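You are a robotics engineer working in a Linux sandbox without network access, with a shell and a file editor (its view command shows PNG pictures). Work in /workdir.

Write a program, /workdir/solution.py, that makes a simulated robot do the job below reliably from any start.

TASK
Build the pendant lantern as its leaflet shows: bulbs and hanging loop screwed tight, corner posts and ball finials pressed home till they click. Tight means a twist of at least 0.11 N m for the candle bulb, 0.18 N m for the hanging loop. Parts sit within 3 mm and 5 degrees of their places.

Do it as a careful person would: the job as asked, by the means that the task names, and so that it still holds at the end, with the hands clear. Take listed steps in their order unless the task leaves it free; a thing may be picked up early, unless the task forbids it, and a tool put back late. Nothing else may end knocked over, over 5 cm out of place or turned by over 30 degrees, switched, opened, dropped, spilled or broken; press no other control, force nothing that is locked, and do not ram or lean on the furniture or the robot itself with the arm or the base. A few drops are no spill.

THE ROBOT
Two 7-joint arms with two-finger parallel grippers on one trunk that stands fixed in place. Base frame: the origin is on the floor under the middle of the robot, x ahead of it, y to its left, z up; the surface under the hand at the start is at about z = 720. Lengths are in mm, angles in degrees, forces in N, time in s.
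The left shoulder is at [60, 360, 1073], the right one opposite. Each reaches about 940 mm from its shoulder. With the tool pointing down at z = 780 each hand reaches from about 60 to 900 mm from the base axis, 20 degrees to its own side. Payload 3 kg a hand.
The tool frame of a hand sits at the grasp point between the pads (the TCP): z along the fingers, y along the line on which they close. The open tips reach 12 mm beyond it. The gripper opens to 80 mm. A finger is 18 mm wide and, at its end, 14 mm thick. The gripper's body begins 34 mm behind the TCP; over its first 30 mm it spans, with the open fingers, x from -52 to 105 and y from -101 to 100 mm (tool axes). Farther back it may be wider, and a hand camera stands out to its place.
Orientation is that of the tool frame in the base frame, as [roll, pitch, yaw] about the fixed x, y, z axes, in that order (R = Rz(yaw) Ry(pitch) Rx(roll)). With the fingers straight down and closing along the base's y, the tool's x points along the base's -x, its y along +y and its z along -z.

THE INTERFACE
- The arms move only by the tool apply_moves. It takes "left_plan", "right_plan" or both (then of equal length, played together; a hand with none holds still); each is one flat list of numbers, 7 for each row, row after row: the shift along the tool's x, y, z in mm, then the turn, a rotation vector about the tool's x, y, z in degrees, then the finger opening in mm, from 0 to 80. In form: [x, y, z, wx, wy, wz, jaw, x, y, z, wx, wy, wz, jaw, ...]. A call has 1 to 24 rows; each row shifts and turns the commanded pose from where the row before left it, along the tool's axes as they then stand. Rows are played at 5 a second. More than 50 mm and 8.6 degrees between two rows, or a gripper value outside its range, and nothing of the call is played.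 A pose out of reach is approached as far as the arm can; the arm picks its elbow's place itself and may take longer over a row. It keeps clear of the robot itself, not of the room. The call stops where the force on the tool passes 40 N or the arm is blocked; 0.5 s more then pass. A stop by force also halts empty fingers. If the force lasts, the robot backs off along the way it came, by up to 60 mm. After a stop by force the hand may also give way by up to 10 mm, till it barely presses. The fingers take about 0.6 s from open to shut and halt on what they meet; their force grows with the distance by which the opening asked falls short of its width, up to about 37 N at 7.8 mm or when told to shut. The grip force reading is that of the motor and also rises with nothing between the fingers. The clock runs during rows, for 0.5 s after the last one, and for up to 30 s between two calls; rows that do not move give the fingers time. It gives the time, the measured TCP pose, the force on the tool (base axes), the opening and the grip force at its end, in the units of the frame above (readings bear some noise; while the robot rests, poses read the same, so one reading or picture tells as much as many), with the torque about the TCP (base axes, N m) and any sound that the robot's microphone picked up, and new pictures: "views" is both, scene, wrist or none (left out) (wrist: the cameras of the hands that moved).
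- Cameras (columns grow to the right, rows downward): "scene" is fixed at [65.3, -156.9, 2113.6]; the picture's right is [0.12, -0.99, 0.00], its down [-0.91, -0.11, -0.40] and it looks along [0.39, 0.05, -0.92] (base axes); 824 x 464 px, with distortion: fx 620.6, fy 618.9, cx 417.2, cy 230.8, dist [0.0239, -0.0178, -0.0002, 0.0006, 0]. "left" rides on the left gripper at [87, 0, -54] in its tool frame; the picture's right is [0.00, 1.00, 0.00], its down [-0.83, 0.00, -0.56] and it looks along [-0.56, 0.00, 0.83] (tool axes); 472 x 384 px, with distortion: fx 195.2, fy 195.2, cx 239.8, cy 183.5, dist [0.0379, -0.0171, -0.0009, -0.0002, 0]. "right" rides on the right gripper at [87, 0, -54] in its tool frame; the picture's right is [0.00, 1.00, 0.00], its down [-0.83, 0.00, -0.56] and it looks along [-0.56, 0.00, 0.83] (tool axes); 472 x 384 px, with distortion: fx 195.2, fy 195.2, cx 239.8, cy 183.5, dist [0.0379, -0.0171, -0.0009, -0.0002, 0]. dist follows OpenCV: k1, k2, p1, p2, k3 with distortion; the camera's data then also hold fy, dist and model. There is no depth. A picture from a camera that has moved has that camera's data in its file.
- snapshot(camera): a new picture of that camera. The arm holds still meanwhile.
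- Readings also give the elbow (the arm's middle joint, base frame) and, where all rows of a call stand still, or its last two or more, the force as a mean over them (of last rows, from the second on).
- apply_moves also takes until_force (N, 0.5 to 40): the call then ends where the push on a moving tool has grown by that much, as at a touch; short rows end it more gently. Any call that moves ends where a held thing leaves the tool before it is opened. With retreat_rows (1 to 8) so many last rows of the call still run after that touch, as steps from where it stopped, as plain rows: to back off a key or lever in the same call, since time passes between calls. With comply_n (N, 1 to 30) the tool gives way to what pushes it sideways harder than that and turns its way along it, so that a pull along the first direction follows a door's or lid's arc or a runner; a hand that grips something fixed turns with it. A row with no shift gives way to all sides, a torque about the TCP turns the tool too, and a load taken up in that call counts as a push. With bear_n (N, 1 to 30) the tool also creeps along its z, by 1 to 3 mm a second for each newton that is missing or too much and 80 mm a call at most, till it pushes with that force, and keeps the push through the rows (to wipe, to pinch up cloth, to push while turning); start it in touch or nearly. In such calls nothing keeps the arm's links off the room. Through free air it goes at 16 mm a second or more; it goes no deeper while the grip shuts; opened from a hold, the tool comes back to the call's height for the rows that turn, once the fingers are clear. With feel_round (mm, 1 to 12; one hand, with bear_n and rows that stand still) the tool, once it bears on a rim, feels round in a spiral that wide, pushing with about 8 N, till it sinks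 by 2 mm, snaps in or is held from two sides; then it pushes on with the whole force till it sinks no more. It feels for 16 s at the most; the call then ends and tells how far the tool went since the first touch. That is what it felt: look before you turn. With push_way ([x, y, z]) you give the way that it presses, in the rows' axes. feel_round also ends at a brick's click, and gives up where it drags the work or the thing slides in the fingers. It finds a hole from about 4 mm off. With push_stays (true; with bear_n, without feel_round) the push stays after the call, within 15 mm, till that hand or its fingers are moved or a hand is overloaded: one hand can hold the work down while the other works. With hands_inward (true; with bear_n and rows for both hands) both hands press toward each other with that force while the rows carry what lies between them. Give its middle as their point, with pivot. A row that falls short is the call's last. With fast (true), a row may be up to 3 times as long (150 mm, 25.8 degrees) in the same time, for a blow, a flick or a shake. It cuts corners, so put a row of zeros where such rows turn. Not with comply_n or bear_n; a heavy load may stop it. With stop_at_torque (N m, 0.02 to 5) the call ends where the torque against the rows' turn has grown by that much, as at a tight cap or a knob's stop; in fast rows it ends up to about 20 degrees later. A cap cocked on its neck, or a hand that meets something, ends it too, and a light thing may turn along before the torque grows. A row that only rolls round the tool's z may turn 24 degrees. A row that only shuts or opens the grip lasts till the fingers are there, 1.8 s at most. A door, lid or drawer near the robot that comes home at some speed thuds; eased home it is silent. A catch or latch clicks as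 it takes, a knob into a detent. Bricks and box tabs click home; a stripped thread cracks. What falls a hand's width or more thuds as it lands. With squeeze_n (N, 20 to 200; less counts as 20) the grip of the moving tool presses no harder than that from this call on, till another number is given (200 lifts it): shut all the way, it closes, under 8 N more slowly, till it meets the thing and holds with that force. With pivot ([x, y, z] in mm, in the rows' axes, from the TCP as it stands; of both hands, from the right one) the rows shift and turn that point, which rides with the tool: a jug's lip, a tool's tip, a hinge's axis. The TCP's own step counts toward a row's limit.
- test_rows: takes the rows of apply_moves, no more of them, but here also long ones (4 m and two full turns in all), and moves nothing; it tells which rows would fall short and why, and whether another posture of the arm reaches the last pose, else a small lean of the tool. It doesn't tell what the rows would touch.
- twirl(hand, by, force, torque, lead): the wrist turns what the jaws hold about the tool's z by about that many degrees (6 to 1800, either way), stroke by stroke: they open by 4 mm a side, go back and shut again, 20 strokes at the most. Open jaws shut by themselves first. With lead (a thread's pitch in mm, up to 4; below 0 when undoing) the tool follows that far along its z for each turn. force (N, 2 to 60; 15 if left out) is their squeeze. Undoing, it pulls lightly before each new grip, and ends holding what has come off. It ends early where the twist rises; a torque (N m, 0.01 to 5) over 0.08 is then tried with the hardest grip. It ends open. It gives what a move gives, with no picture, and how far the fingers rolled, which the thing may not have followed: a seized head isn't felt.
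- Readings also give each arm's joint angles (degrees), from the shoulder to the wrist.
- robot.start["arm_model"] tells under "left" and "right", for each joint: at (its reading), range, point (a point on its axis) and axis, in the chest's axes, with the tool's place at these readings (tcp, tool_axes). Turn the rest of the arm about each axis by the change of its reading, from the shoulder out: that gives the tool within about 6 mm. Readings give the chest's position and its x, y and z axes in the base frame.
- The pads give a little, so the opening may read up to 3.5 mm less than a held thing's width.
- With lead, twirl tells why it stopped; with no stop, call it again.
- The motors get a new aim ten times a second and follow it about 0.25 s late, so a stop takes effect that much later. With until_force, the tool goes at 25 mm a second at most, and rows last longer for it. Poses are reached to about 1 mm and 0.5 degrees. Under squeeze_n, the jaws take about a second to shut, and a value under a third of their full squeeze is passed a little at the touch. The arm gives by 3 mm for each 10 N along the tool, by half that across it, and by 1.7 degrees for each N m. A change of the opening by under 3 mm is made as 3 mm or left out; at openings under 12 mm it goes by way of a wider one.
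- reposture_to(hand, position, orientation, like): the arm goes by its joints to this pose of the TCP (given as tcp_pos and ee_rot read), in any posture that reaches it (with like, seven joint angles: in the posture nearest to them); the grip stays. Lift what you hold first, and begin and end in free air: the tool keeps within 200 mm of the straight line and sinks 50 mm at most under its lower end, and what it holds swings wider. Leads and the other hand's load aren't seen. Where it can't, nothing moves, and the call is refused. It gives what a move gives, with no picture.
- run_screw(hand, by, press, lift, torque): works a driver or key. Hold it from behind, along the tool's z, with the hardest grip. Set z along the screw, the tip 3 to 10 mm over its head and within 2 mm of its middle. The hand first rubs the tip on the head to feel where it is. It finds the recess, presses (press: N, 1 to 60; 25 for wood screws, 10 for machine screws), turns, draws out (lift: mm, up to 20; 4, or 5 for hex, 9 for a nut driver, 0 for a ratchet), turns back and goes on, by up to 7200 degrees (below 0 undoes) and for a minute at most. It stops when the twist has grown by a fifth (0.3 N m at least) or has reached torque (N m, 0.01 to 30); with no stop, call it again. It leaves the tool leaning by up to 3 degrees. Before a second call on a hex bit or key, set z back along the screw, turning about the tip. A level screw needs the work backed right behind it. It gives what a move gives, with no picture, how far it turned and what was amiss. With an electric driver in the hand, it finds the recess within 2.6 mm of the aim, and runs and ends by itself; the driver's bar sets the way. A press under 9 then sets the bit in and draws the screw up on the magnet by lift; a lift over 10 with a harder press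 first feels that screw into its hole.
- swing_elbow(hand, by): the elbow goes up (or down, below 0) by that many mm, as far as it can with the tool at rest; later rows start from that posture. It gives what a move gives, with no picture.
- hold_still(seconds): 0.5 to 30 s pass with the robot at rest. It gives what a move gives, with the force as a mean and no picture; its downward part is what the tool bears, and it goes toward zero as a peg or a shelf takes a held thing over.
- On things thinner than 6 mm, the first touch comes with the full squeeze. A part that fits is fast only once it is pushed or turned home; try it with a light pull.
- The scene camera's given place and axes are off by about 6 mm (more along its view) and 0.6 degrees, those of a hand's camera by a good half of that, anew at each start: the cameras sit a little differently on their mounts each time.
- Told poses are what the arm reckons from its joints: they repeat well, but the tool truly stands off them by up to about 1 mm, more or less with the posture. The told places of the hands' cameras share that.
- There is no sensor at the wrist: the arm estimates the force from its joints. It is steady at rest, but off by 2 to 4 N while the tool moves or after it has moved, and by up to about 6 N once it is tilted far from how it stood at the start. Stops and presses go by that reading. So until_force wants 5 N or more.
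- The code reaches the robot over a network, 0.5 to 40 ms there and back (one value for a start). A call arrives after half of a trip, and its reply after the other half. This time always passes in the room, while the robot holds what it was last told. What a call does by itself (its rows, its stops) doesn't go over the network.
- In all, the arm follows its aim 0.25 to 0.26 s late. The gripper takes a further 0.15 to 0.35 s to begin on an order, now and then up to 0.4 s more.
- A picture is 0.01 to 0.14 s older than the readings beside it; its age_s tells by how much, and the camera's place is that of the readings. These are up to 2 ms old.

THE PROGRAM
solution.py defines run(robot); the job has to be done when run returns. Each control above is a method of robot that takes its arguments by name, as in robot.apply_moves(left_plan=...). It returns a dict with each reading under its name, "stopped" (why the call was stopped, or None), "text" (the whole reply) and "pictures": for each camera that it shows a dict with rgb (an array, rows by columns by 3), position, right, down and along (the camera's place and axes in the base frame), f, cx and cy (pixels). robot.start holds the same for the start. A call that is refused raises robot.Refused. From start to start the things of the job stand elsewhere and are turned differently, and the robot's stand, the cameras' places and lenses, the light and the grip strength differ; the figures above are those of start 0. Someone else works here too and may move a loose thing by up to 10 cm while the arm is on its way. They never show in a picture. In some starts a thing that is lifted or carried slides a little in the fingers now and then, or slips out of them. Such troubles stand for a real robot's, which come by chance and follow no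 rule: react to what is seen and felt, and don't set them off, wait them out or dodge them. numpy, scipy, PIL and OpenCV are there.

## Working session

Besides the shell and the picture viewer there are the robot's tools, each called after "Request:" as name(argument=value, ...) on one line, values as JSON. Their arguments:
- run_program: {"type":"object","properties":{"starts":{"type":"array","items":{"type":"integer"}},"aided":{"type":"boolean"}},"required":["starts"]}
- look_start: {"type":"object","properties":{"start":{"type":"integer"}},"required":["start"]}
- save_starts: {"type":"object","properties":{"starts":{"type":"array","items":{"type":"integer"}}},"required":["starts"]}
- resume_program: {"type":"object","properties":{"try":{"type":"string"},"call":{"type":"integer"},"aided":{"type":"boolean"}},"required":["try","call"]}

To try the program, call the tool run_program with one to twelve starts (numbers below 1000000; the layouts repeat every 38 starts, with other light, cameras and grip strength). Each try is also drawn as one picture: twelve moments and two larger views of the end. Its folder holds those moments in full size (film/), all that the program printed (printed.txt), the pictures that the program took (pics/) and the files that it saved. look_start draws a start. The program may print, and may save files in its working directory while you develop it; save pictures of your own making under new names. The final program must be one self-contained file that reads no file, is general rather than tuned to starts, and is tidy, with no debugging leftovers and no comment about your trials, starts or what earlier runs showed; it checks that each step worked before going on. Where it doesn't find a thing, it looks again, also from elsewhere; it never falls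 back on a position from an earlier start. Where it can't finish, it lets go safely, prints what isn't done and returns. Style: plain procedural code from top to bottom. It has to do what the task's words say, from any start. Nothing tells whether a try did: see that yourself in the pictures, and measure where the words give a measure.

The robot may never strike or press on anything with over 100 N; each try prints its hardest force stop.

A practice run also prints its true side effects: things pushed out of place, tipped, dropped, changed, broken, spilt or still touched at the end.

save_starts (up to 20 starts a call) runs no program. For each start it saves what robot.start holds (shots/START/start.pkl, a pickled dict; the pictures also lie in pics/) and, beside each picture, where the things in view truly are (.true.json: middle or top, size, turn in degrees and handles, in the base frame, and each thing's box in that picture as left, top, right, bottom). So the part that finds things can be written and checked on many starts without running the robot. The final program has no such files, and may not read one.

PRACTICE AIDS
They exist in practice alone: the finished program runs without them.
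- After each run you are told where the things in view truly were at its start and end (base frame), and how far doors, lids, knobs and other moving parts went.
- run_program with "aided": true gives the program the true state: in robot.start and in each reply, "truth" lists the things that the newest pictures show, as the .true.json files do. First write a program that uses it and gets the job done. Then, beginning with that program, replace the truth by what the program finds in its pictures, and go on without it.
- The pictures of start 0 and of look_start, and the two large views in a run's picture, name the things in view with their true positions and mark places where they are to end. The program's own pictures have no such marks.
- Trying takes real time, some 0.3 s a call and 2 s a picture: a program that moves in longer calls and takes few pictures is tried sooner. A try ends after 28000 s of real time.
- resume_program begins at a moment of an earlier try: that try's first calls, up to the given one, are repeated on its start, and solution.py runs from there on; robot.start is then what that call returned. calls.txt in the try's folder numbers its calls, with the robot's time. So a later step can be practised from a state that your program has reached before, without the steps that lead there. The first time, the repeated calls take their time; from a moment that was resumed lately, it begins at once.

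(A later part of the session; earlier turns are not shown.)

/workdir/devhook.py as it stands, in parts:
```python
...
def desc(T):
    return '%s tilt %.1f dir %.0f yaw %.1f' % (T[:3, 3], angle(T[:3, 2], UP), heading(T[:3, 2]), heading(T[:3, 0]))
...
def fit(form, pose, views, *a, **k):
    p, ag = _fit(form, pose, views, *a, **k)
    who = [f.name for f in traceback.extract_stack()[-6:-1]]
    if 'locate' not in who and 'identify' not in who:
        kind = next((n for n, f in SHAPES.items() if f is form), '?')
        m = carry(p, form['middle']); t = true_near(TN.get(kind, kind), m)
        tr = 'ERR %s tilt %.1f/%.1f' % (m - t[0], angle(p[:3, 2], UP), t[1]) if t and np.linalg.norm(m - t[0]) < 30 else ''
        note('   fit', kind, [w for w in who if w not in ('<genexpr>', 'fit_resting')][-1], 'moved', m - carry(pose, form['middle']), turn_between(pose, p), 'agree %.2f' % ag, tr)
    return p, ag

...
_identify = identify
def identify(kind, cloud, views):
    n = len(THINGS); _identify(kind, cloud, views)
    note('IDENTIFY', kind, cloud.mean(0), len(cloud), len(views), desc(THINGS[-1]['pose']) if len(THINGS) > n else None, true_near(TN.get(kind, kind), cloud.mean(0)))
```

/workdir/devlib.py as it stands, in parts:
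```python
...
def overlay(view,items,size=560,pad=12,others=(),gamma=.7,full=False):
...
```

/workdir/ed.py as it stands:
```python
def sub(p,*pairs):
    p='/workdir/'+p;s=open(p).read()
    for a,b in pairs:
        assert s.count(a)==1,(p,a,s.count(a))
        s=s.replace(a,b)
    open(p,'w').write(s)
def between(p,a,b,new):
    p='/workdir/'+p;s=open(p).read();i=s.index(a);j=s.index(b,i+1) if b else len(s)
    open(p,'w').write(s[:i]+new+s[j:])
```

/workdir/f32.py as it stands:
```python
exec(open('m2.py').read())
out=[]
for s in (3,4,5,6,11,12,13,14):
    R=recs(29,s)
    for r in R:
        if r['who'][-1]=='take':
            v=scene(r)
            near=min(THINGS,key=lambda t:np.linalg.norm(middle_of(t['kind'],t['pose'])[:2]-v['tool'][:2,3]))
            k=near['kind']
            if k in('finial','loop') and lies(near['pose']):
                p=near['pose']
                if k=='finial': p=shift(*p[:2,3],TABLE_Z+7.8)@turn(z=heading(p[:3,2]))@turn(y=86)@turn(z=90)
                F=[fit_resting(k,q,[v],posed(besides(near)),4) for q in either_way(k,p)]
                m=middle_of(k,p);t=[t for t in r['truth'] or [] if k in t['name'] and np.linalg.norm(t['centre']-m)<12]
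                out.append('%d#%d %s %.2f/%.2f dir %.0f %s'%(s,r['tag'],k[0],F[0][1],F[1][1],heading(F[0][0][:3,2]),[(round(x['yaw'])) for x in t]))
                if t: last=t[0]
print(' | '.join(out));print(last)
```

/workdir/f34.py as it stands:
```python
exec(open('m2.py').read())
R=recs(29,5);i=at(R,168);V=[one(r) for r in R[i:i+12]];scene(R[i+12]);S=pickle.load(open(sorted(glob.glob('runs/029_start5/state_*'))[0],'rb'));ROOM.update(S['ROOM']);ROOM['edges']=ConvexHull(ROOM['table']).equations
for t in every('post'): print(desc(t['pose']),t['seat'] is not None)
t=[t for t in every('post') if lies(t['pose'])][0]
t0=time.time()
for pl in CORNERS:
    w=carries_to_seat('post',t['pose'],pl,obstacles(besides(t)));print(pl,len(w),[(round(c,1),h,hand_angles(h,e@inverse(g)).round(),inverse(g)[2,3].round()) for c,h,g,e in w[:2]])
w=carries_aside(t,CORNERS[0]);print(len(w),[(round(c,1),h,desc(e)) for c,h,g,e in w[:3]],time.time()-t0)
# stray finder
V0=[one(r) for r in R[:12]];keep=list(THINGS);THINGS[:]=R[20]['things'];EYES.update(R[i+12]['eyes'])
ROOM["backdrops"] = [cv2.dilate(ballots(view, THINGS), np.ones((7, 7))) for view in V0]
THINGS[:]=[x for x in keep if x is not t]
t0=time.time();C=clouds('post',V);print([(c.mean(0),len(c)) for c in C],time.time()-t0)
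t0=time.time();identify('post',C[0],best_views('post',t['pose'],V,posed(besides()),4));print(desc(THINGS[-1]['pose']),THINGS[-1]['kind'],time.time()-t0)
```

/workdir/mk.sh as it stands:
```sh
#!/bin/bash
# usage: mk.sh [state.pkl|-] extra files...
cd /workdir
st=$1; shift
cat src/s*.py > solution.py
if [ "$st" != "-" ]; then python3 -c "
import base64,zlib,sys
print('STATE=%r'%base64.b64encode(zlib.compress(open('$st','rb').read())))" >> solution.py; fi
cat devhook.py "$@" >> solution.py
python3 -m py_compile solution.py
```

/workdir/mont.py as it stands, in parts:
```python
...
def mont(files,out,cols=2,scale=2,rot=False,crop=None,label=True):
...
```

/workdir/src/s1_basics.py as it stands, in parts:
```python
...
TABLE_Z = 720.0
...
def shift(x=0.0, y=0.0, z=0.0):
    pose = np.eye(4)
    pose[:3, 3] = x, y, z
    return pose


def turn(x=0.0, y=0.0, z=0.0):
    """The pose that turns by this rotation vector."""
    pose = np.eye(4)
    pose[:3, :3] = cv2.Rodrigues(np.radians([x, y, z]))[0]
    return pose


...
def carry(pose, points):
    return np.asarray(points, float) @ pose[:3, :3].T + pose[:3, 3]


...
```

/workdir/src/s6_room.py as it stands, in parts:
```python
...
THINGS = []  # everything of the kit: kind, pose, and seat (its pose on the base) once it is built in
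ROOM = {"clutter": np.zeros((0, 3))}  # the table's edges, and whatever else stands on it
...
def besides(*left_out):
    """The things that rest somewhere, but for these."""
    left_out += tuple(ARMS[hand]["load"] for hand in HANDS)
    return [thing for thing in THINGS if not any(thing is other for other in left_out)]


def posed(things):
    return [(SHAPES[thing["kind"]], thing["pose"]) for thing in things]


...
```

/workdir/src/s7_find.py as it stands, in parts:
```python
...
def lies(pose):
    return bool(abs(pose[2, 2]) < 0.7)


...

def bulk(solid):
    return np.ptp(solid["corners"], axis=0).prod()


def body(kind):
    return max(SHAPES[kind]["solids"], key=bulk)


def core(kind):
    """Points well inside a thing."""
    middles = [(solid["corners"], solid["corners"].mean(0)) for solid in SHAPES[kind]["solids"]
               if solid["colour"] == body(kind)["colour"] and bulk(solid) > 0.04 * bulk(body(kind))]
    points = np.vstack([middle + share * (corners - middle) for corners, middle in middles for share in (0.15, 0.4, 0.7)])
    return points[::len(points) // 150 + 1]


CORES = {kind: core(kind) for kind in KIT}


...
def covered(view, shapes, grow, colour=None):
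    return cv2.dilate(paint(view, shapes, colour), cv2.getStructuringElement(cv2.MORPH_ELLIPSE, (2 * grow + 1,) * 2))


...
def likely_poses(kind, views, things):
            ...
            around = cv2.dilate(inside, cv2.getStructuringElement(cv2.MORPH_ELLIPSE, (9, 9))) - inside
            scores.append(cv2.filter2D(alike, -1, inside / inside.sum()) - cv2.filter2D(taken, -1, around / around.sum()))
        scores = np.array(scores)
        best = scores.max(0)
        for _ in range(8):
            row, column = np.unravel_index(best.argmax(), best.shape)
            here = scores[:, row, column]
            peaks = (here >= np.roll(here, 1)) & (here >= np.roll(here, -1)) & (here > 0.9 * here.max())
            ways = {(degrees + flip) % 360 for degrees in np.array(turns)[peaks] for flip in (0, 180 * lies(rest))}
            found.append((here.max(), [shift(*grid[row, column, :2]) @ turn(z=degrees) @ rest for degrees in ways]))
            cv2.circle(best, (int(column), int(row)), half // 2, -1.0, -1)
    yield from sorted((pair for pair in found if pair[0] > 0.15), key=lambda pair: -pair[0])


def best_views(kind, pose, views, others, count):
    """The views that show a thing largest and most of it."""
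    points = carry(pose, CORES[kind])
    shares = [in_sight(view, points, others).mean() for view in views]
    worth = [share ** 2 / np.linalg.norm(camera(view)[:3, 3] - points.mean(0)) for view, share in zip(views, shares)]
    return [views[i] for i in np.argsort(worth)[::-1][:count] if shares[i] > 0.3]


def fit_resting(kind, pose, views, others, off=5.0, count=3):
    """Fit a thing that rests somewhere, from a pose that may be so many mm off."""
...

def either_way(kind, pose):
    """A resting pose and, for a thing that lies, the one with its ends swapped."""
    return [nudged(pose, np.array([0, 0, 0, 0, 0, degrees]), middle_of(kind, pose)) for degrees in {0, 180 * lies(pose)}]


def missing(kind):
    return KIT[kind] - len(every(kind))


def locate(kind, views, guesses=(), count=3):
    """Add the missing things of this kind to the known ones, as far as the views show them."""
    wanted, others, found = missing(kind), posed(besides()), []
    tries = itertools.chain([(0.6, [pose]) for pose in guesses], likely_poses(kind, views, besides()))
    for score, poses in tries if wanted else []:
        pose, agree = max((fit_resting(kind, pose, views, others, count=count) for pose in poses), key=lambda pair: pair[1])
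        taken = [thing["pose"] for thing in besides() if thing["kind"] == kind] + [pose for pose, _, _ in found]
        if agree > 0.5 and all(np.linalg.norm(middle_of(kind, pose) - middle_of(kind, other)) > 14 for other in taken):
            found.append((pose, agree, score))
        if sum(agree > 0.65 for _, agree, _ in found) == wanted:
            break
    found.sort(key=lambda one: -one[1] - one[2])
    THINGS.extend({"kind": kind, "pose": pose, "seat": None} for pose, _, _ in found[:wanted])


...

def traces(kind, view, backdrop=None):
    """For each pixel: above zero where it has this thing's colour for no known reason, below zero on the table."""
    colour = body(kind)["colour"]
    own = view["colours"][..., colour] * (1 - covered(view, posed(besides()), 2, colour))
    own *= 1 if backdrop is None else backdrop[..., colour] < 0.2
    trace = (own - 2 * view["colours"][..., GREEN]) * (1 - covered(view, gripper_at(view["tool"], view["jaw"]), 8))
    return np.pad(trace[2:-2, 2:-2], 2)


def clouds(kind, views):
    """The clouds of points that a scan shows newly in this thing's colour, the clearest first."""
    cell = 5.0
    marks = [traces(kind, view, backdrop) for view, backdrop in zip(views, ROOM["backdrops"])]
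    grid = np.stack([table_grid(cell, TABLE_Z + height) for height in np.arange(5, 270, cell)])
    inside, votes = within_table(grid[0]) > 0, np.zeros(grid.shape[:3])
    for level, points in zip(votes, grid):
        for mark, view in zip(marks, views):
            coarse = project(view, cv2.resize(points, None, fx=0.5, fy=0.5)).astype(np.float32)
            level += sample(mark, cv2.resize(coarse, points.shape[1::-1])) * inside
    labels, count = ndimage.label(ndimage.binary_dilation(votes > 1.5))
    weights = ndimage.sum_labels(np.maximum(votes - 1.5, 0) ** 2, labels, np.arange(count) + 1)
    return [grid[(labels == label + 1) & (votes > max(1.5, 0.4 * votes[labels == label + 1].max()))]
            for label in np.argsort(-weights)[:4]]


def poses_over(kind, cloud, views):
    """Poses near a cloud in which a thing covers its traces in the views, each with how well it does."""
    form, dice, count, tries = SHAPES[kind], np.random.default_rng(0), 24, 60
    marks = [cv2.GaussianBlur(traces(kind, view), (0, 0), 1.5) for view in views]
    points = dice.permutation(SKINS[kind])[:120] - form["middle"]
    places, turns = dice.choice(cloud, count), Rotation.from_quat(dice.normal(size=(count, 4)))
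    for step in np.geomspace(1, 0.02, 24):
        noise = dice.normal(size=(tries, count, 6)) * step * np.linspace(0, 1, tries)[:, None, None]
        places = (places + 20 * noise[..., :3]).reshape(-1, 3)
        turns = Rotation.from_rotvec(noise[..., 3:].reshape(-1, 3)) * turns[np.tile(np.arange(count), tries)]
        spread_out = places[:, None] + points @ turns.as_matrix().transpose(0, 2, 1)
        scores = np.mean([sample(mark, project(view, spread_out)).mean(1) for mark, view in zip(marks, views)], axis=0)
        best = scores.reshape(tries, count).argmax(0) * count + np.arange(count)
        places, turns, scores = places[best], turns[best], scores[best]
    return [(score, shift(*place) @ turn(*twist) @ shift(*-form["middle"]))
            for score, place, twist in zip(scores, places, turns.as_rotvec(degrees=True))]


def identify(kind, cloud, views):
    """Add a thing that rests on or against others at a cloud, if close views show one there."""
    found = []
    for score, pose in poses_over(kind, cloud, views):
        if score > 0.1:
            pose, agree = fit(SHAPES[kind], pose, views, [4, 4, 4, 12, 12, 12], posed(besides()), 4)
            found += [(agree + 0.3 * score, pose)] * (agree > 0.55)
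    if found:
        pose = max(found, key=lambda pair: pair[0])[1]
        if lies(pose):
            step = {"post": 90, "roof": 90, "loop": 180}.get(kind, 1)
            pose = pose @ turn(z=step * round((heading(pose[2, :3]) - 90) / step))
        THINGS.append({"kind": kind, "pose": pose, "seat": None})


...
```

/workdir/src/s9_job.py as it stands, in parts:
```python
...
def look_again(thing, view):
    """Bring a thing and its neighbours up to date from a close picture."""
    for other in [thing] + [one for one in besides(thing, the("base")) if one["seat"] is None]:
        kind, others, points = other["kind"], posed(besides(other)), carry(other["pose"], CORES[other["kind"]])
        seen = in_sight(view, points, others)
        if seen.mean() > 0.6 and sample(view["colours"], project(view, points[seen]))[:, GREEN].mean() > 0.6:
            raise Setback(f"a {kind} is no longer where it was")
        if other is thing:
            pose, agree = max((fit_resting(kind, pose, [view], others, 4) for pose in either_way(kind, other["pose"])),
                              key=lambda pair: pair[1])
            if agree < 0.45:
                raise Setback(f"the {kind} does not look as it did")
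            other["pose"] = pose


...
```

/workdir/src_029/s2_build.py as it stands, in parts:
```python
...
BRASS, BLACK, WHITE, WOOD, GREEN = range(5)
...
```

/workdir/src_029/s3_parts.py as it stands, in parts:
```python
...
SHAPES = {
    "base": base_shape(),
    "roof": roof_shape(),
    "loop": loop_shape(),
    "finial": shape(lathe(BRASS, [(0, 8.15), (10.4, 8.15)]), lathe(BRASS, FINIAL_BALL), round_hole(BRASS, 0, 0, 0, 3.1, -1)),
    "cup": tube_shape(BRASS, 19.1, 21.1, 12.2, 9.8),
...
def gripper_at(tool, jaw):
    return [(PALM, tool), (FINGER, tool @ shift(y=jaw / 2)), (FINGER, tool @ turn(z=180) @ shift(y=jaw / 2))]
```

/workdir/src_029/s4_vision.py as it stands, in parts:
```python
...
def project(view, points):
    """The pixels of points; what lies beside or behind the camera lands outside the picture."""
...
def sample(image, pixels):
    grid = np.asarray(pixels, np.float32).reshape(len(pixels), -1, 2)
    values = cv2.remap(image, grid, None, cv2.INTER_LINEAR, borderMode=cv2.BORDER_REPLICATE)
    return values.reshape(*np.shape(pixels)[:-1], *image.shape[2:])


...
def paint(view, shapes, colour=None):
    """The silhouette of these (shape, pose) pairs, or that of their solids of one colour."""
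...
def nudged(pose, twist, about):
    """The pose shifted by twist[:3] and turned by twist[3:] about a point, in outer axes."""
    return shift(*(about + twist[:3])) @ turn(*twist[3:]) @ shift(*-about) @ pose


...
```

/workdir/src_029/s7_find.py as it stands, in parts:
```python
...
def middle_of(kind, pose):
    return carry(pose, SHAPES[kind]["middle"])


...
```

```bash
cd /workdir && sed -i '/^for pl in CORNERS/,/^w=carries_aside/d' f34.py && cat >> f34.py <<'E'
W=best_views('post',t['pose'],V,posed(besides()),4);print(len(W))
P=sorted(poses_over('post',C[0],W),key=lambda x:-x[0])
for s,p in P[:10]:
    q,a=fit(SHAPES['post'],p,W,[4,4,4,12,12,12],posed(besides()),4);print('%.2f'%s,desc(p),'->',desc(q),'%.2f'%a)
mont([overlay(v,[(SHAPES['post'],P[0][1])],size=400,full=True) for v in W]+[cv2.resize(cv2.cvtColor(np.clip(128+64*traces('post',v),0,255).astype(np.uint8),cv2.COLOR_GRAY2BGR),(400,400)) for v in W],'v/a.png',cols=len(W),scale=.8)
E
python3 f34.py | tail -11
```

```text
4
0.57 [224.84  97.66 595.43] tilt 38.4 dir 45 yaw 163.3 -> [227.81  92.83 596.87] tilt 38.7 dir 44 yaw 165.1 0.05
0.44 [309.12 165.36 621.76] tilt 12.8 dir 83 yaw 76.7 -> [319.09 160.78 624.76] tilt 14.5 dir 86 yaw 79.7 0.15
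0.42 [329.88 225.52 831.38] tilt 149.3 dir -122 yaw -37.5 -> [334.64 222.49 831.45] tilt 151.4 dir -123 yaw -39.5 0.04
0.03 [332.59 168.76 728.95] tilt 90.2 dir 8 yaw 97.5 -> [337.12 169.51 725.91] tilt 90.0 dir 8 yaw 97.6 0.64
0.00 [345.18 172.77 725.06] tilt 89.3 dir 6 yaw -84.1 -> [351.68 171.64 725.92] tilt 90.0 dir 7 yaw -82.6 0.70
-0.03 [545.35 194.14 723.2 ] tilt 86.5 dir -174 yaw 92.9 -> [553.76 197.88 725.86] tilt 90.0 dir -173 yaw 97.5 0.97
-0.04 [543.32 194.44 723.45] tilt 86.7 dir -173 yaw 92.7 -> [553.74 197.89 725.82] tilt 90.0 dir -173 yaw 97.5 0.97
-0.04 [359.3  174.1  729.13] tilt 91.4 dir 7 yaw 97.1 -> [361.73 172.89 725.84] tilt 90.0 dir 7 yaw 97.4 0.75
-0.05 [549.57 195.8  726.51] tilt 88.8 dir -173 yaw 93.9 -> [553.88 197.94 725.72] tilt 90.0 dir -173 yaw 97.3 0.97
-0.08 [502.07 192.11 727.2 ] tilt 90.7 dir -172 yaw -82.9 -> [500.6  191.09 726.04] tilt 90.0 dir -173 yaw -83.1 0.57
```

View /workdir/v/a.png

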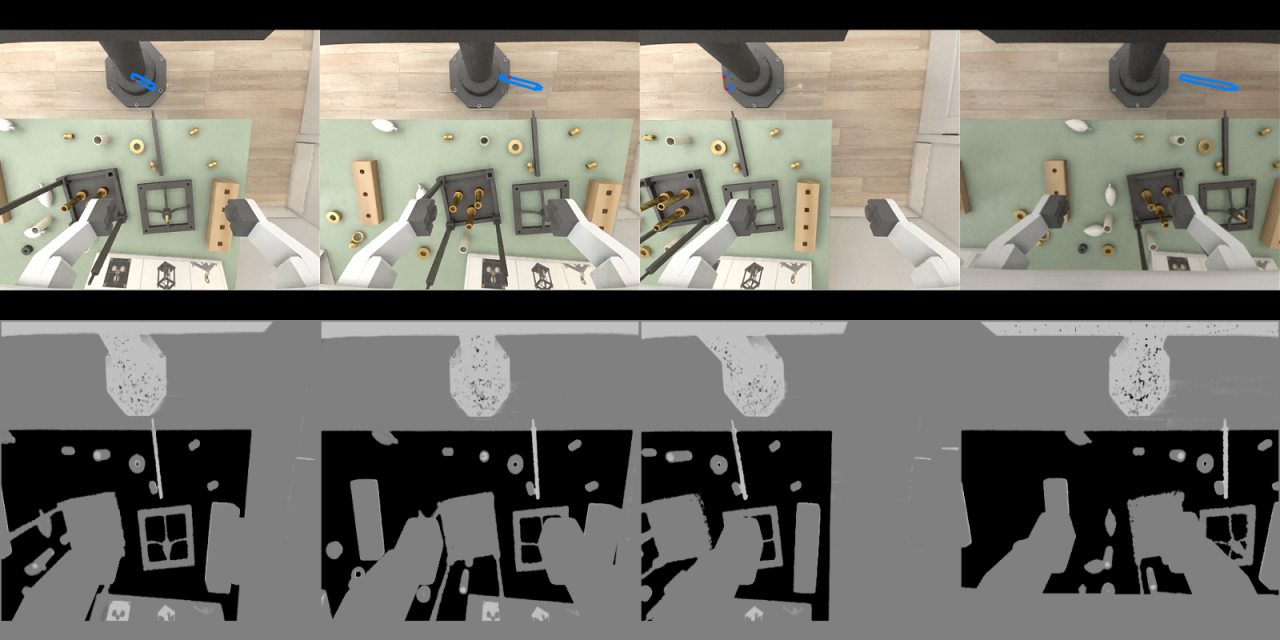

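```bash
cd /workdir && python3 - <<'E'
from ed import *
p='src/s7_find.py'
between(p,'def either_way(','def missing(','''def fit_either_way(kind, pose, views, others, off=5.0, count=3):
    """Fit a resting thing and, if it lies, see whether it fits better with its ends swapped."""
    pose, agree = fit_resting(kind, pose, views, others, off, count)
    if lies(pose):
        pivot = carry(pose, body(kind)["corners"].mean(0)) if kind == "post" else middle_of(kind, pose)
        swapped = fit_resting(kind, nudged(pose, np.array([0, 0, 0, 0, 0, 180]), pivot), views, others, off, count)
        if swapped[1] > agree + 0.025:
            return swapped
    return pose, agree


''')
sub(p,('''            ways = {(degrees + flip) % 360 for degrees in np.array(turns)[peaks] for flip in (0, 180 * lies(rest))}
''','''            ways = np.array(turns)[peaks]
'''),
('''        pose, agree = max((fit_resting(kind, pose, views, others, count=count) for pose in poses), key=lambda pair: pair[1])''',
'''        pose, agree = max((fit_either_way(kind, pose, views, others, count=count) for pose in poses), key=lambda pair: pair[1])'''))
between(p,'def poses_over(','def identify(','''def poses_over(kind, cloud, views):
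    """Poses near a cloud in which a thing covers its traces in the views, each with how well it does."""
    form, dice, count, tries = SHAPES[kind], np.random.default_rng(0), 24, 60
    marks, tree = [cv2.GaussianBlur(traces(kind, view), (0, 0), 1) for view in views], cKDTree(cloud)
    places, turns = dice.choice(cloud, count), Rotation.from_quat(dice.normal(size=(count, 4)))
    for step in np.geomspace(1, 0.02, 30):
        noise = dice.normal(size=(tries, count, 6)) * step * np.linspace(0, 1, tries)[:, None, None]
        places = (places + 20 * noise[..., :3]).reshape(-1, 3)
        turns = Rotation.from_rotvec(noise[..., 3:].reshape(-1, 3)) * turns[np.tile(np.arange(count), tries)]
        points = places[:, None] + (CORES[kind] - form["middle"]) @ turns.as_matrix().transpose(0, 2, 1)
        scores = np.mean([sample(mark, project(view, points)).mean(1) for mark, view in zip(marks, views)], axis=0)
        scores -= (np.maximum(tree.query(places)[0] - 0.5 * form["radius"], 0) + np.maximum(TABLE_Z - points[..., 2].min(1), 0)) / 20
        best = scores.reshape(tries, count).argmax(0) * count + np.arange(count)
        places, turns, scores = places[best], turns[best], scores[best]
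    return [(score, shift(*place) @ turn(*twist) @ shift(*-form["middle"]))
            for score, place, twist in zip(scores, places, turns.as_rotvec(degrees=True))]


''')
between(p,'def core(','CORES =','''def core(kind):
    """Points spread through the inside of a thing, where it has its main colour."""
    form, dice = SHAPES[kind], np.random.default_rng(0)
    points = dice.uniform(form["corners"].min(0), form["corners"].max(0), (3000, 3))
    depths = [(points @ solid["planes"][:, :3].T + solid["planes"][:, 3]).max(1) for solid in form["solids"]
              if solid["colour"] == body(kind)["colour"]]
    return points[np.min(depths, axis=0) < -1][:150]


''')
sub(p,('''def bulk(solid):
    return np.ptp(solid["corners"], axis=0).prod()


def body(kind):
    return max(SHAPES[kind]["solids"], key=bulk)
''','''def body(kind):
    """A thing's largest solid."""
    return max(SHAPES[kind]["solids"], key=lambda solid: np.ptp(solid["corners"], axis=0).prod())
'''))
sub('src/s9_job.py',('''            pose, agree = max((fit_resting(kind, pose, [view], others, 4) for pose in either_way(kind, other["pose"])),
                              key=lambda pair: pair[1])
''','''            pose, agree = fit_either_way(kind, other["pose"], [view], others, 4)
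'''))
sub('devhook.py',("('<genexpr>', 'fit_resting')","('<genexpr>', 'fit_resting', 'fit_either_way')"),("[-6:-1]","[-7:-1]"))
E
cat >> f34.py <<'E'
THINGS[:]=[x for x in keep if x is not t];locate('post',V);print('locate',desc(THINGS[-1]['pose']))
E
python3 f34.py | tail -13; ./mk.sh -
```

```text
[(array([484.53, 188.13, 730.03]), 150), (array([763.15, -25.93, 772.22]), 27), (array([ 703.23, -163.55,  771.61]), 31), (array([444.  ,  35.11, 769.11]), 45)] 1.1766092777252197
[380.11 175.37 726.03] tilt 90.0 dir 7 yaw 97.4 post 2.2517495155334473
0
nan [431.16 226.88 778.39] tilt 116.5 dir -25 yaw 33.2 -> [431.16 226.88 778.39] tilt 116.5 dir -25 yaw 33.2 0.00
nan [580.18 143.54 679.39] tilt 58.6 dir 142 yaw 47.2 -> [580.18 143.54 679.39] tilt 58.6 dir 142 yaw 47.2 0.00
nan [420.08 253.58 782.31] tilt 122.5 dir -57 yaw -159.3 -> [420.08 253.58 782.31] tilt 122.5 dir -57 yaw -159.3 0.00
nan [586.22 128.39 699.8 ] tilt 75.0 dir 135 yaw 54.4 -> [586.22 128.39 699.8 ] tilt 75.0 dir 135 yaw 54.4 0.00
nan [473.74 246.83 665.73] tilt 52.5 dir -37 yaw 164.8 -> [473.74 246.83 665.73] tilt 52.5 dir -37 yaw 164.8 0.00
nan [357.3  111.49 753.86] tilt 107.3 dir 48 yaw -174.0 -> [357.3  111.49 753.86] tilt 107.3 dir 48 yaw -174.0 0.00
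nan [476.76 128.27 654.02] tilt 43.1 dir 129 yaw 51.1 -> [476.76 128.27 654.02] tilt 43.1 dir 129 yaw 51.1 0.00
nan [415.8   86.71 747.47] tilt 103.4 dir 100 yaw -138.1 -> [415.8   86.71 747.47] tilt 103.4 dir 100 yaw -138.1 0.00
nan [487.28 215.94 633.09] tilt 19.1 dir -103 yaw 73.1 -> [487.28 215.94 633.09] tilt 19.1 dir -103 yaw 73.1 0.00
nan [508.01 111.56 785.2 ] tilt 121.1 dir 110 yaw 53.7 -> [508.01 111.56 785.2 ] tilt 121.1 dir 110 yaw 53.7 0.00
numpy/_core/fromnumeric.py:3860: RuntimeWarning: Mean of empty slice.
  return _methods._mean(a, axis=axis, dtype=dtype,
numpy/_core/_methods.py:144: RuntimeWarning: invalid value encountered in scalar divide
  ret = ret.dtype.type(ret / rcount)
Traceback (most recent call last):
  File "/workdir/f34.py", line 16, in <module>
    mont([overlay(v,[(SHAPES['post'],P[0][1])],size=400,full=True) for v in W]+[cv2.resize(cv2.cvtColor(np.clip(128+64*traces('post',v),0,255).astype(np.uint8),cv2.COLOR_GRAY2BGR),(400,400)) for v in W],'v/a.png',cols=len(W),scale=.8)
    ~~~~^^^^^^^^^^^^^^^^^^^^^^^^^^^^^^^^^^^^^^^^^^^^^^^^^^^^^^^^^^^^^^^^^^^^^^^^^^^^^^^^^^^^^^^^^^^^^^^^^^^^^^^^^^^^^^^^^^^^^^^^^^^^^^^^^^^^^^^^^^^^^^^^^^^^^^^^^^^^^^^^^^^^^^^^^^^^^^^^^^^^^^^^^^^^^^^^^^^^^^^^^^^^^^^^^^^^^^^^^^^^^^^^^^
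  File "/workdir/mont.py", line 11, in mont
    H=max(i.shape[0] for i in ims);W=max(i.shape[1] for i in ims)
ValueError: max() iterable argument is empty
```

```bash
cd /workdir && python3 - <<'E'
from ed import *
p='src/s7_find.py'
between(p,'def traces(','def clouds(','')
between(p,'def fit_either_way(','def missing(','''def traces(kind, view, others):
    """For each pixel: above zero where it has this thing's colour for no other known reason, below zero on the table."""
    colour = body(kind)["colour"]
    own = view["colours"][..., colour] * (1 - covered(view, others, 2, colour))
    trace = (own - 2 * view["colours"][..., GREEN]) * (1 - covered(view, gripper_at(view["tool"], view["jaw"]), 8))
    return np.pad(trace[2:-2, 2:-2], 2)


def likeliest(kind, fits, views, others):
    """That of some (pose, agreement) pairs which best accounts for edges and traces; in doubt the first."""
    marks = [traces(kind, view, others) for view in views]
    covers = [sum((mark * paint(view, [(SHAPES[kind], pose)])).sum() for mark, view in zip(marks, views)) for pose, _ in fits]
    merits = np.array([agree for _, agree in fits]) + np.array(covers) / max(np.abs(covers).max(), 50)
    merits[0] += 0.02
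    return fits[merits.argmax()]


def fit_either_way(kind, pose, views, others, off=5.0, count=3):
    """Fit a resting thing and, if it lies, see whether it fits better with its ends swapped."""
    views = best_views(kind, pose, views, others, count)
    pose, agree = fit_resting(kind, pose, views, others, off)
    if not lies(pose):
        return pose, agree
    pivot = carry(pose, body(kind)["corners"].mean(0)) if kind == "post" else middle_of(kind, pose)
    swapped = fit_resting(kind, nudged(pose, np.array([0, 0, 0, 0, 0, 180]), pivot), views, others, off)
    return likeliest(kind, [(pose, agree), swapped], views, others)


''')
sub(p,('''    marks = [traces(kind, view, backdrop) for view, backdrop in zip(views, ROOM["backdrops"])]
''','''    marks = [np.minimum(traces(kind, view, posed(besides())), backdrop[..., body(kind)["colour"]] < 0.2)
             for view, backdrop in zip(views, ROOM["backdrops"])]
'''),('''    marks, tree = [cv2.GaussianBlur(traces(kind, view), (0, 0), 1) for view in views], cKDTree(cloud)''',
'''    marks, tree = [cv2.GaussianBlur(traces(kind, view, posed(besides())), (0, 0), 1) for view in views], cKDTree(cloud)'''),
('''    found = []
    for score, pose in poses_over(kind, cloud, views):
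        if score > 0.1:
            pose, agree = fit(SHAPES[kind], pose, views, [4, 4, 4, 12, 12, 12], posed(besides()), 4)
            found += [(agree + 0.3 * score, pose)] * (agree > 0.55)
    if found:
        pose = max(found, key=lambda pair: pair[0])[1]
''','''    fits = [fit(SHAPES[kind], pose, views, [4, 4, 4, 12, 12, 12], posed(besides()), 4)
            for score, pose in poses_over(kind, cloud, views) if score > 0.1]
    fits = [(pose, agree) for pose, agree in fits if agree > 0.55]
    if fits:
        pose = likeliest(kind, fits, views, posed(besides()))[0]
'''))
s=open('f34.py').read();i=s.index('W=best_views');j=s.index('THINGS[:]=[x for x in keep if x is not t];locate');open('f34.py','w').write(s[:i]+s[j:])
s=open('f32.py').read()
s=s.replace("F=[fit_resting(k,q,[v],posed(besides(near)),4) for q in either_way(k,p)]","F=[fit_resting(k,q,[v],posed(besides(near)),4) for q in (p,nudged(p,np.array([0,0,0,0,0,180]),middle_of(k,p)))];F.sort(key=lambda f:-f[1]);M=traces(k,v,posed(besides(near)));c=[(M*paint(v,[(SHAPES[k],f[0])])).sum() for f in F];out.append('%s %.2f %.2f'%(k[0],F[0][1]-F[1][1],(c[0]-c[1])/max(np.abs(c).max(),50)));last=0;continue")
open('f32.py','w').write(s)
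E
python3 f34.py | tail -2; python3 f32.py; ./mk.sh -
```

```text
[542.8  196.49 725.77] tilt 90.0 dir -173 yaw -82.6 post 2.289660692214966
locate [553.97 198.02 726.04] tilt 90.1 dir -173 yaw -82.5
f 0.22 0.03 | f 0.17 0.05 | f 0.29 0.02 | f 0.37 0.03 | f 0.30 0.04 | f 0.37 0.10 | f 0.42 0.11 | f 0.40 0.04 | l 0.56 1.13 | f 0.49 0.05 | f 0.17 0.03 | f 0.51 0.05 | f 0.51 0.04 | f 0.37 0.05 | f 0.38 0.05 | f 0.37 0.03 | f 0.24 0.05 | f 0.24 0.04 | f 0.17 0.05 | f 0.28 0.04 | f 0.21 0.03 | f 0.23 0.06 | f 0.25 0.05 | f 0.31 0.04 | l 0.57 0.79 | l 0.61 1.18 | f 0.59 0.06 | l 0.54 1.19 | f 0.37 0.06 | f 0.48 0.11 | f 0.28 0.06 | f 0.47 0.08 | f 0.43 0.05 | f 0.43 0.06 | f 0.36 0.02 | f 0.33 0.01 | f 0.37 0.80 | f 0.20 0.03 | f 0.35 0.04 | f 0.24 0.04 | f 0.27 0.05 | f 0.28 0.01 | f 0.34 0.03 | f 0.44 0.04 | f 0.29 0.08 | f 0.39 0.07 | f 0.24 0.04 | f 0.38 0.02 | l 0.54 1.25 | f 0.16 0.03 | f 0.15 0.04 | f 0.41 0.05 | f 0.44 0.02 | f 0.41 0.01 | l 0.63 1.16 | f 0.36 0.04 | f 0.27 0.00 | f 0.24 0.04 | f 0.29 0.03 | f 0.29 0.04 | f 0.42 0.07 | f 0.48 0.05 | f 0.47 0.06 | f 0.47 0.05
0
```

```bash
cd /workdir && python3 - <<'E'
from ed import *
sub('src/s7_find.py',('''        THINGS.append({"kind": kind, "pose": pose, "seat": None})''','''        THINGS.append({"kind": kind, "pose": fit_either_way(kind, pose, views, posed(besides()), 8)[0], "seat": None})'''))
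E
cat > lint.py <<'E'
import ast,builtins,sys,symtable
src=open(sys.argv[1] if len(sys.argv)>1 else 'solution.py').read()
top=symtable.symtable(src,'s','exec');defined={s.get_name() for s in top.get_symbols() if s.is_assigned() or s.is_imported() or s.is_namespace()}
used=set()
def walk(t):
    for s in t.get_symbols():
        if s.is_referenced() and (s.is_global() or t is top): 
            used.add(s.get_name())
            if s.get_name() not in defined and not hasattr(builtins,s.get_name()): print('undefined',t.get_name(),s.get_name())
        elif t is not top and s.is_local() and not s.is_referenced() and s.get_name() not in('_','.0') and not any(s.get_name() in [x.get_name() for x in c.get_symbols()] for c in t.get_children()): print('unused local',t.get_name(),s.get_name())
    for c in t.get_children(): walk(c)
walk(top);print('unused',defined-used)
E
python3 f34.py | tail -2; ./mk.sh - && python3 lint.py
```

```text
[553.92 197.95 725.91] tilt 90.1 dir -173 yaw -82.5 post 2.51186203956604
locate [553.97 198.02 726.04] tilt 90.1 dir -173 yaw -82.5
unused local box axes
unused local lathe x
unused local lathe y
unused local rod radius
unused local rod across
unused local round_hole x
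unused local round_hole y
unused local round_hole z
unused local round_hole face
unused local square_hole x
unused local square_hole y
unused local square_hole z
unused local square_hole half
unused local roof_shape way
unused local paint colour
unused local fit others
unused local every kind
unused local besides left_out
unused local arm_balls tools
unused local arm_balls elbow
unused local arm_balls wrist
unused local arm_balls cross
unused local ways_up rise
unused local ways_up inward
unused local routes clear
unused local routes level
unused local likely_poses things
unused local best_views others
unused local best_views points
unused local likeliest others
unused local likeliest marks
unused local genexpr poses
unused local clouds kind
unused local clouds level
unused local usable kind
unused local usable pose
unused local grips leans
unused local grips heights
unused local rough_grips along
unused local takes kind
unused local takes pose
unused local takes points
unused local takes tools
unused local takes jaws
unused local carries kind
unused local carries pose
unused local carries ends
unused local carries_to_seat low
unused local resting_places place
unused local resting_places tree
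unused local resting_places spot
unused local resting_places rest
unused local seen_grip axes
unused local widest_sweep wanted
unused local widest_sweep costs
unused local widest_sweep detours
unused local true_near name
undefined restore STATE
unused {'time', 'on_level', 'skin', 'core'}
```

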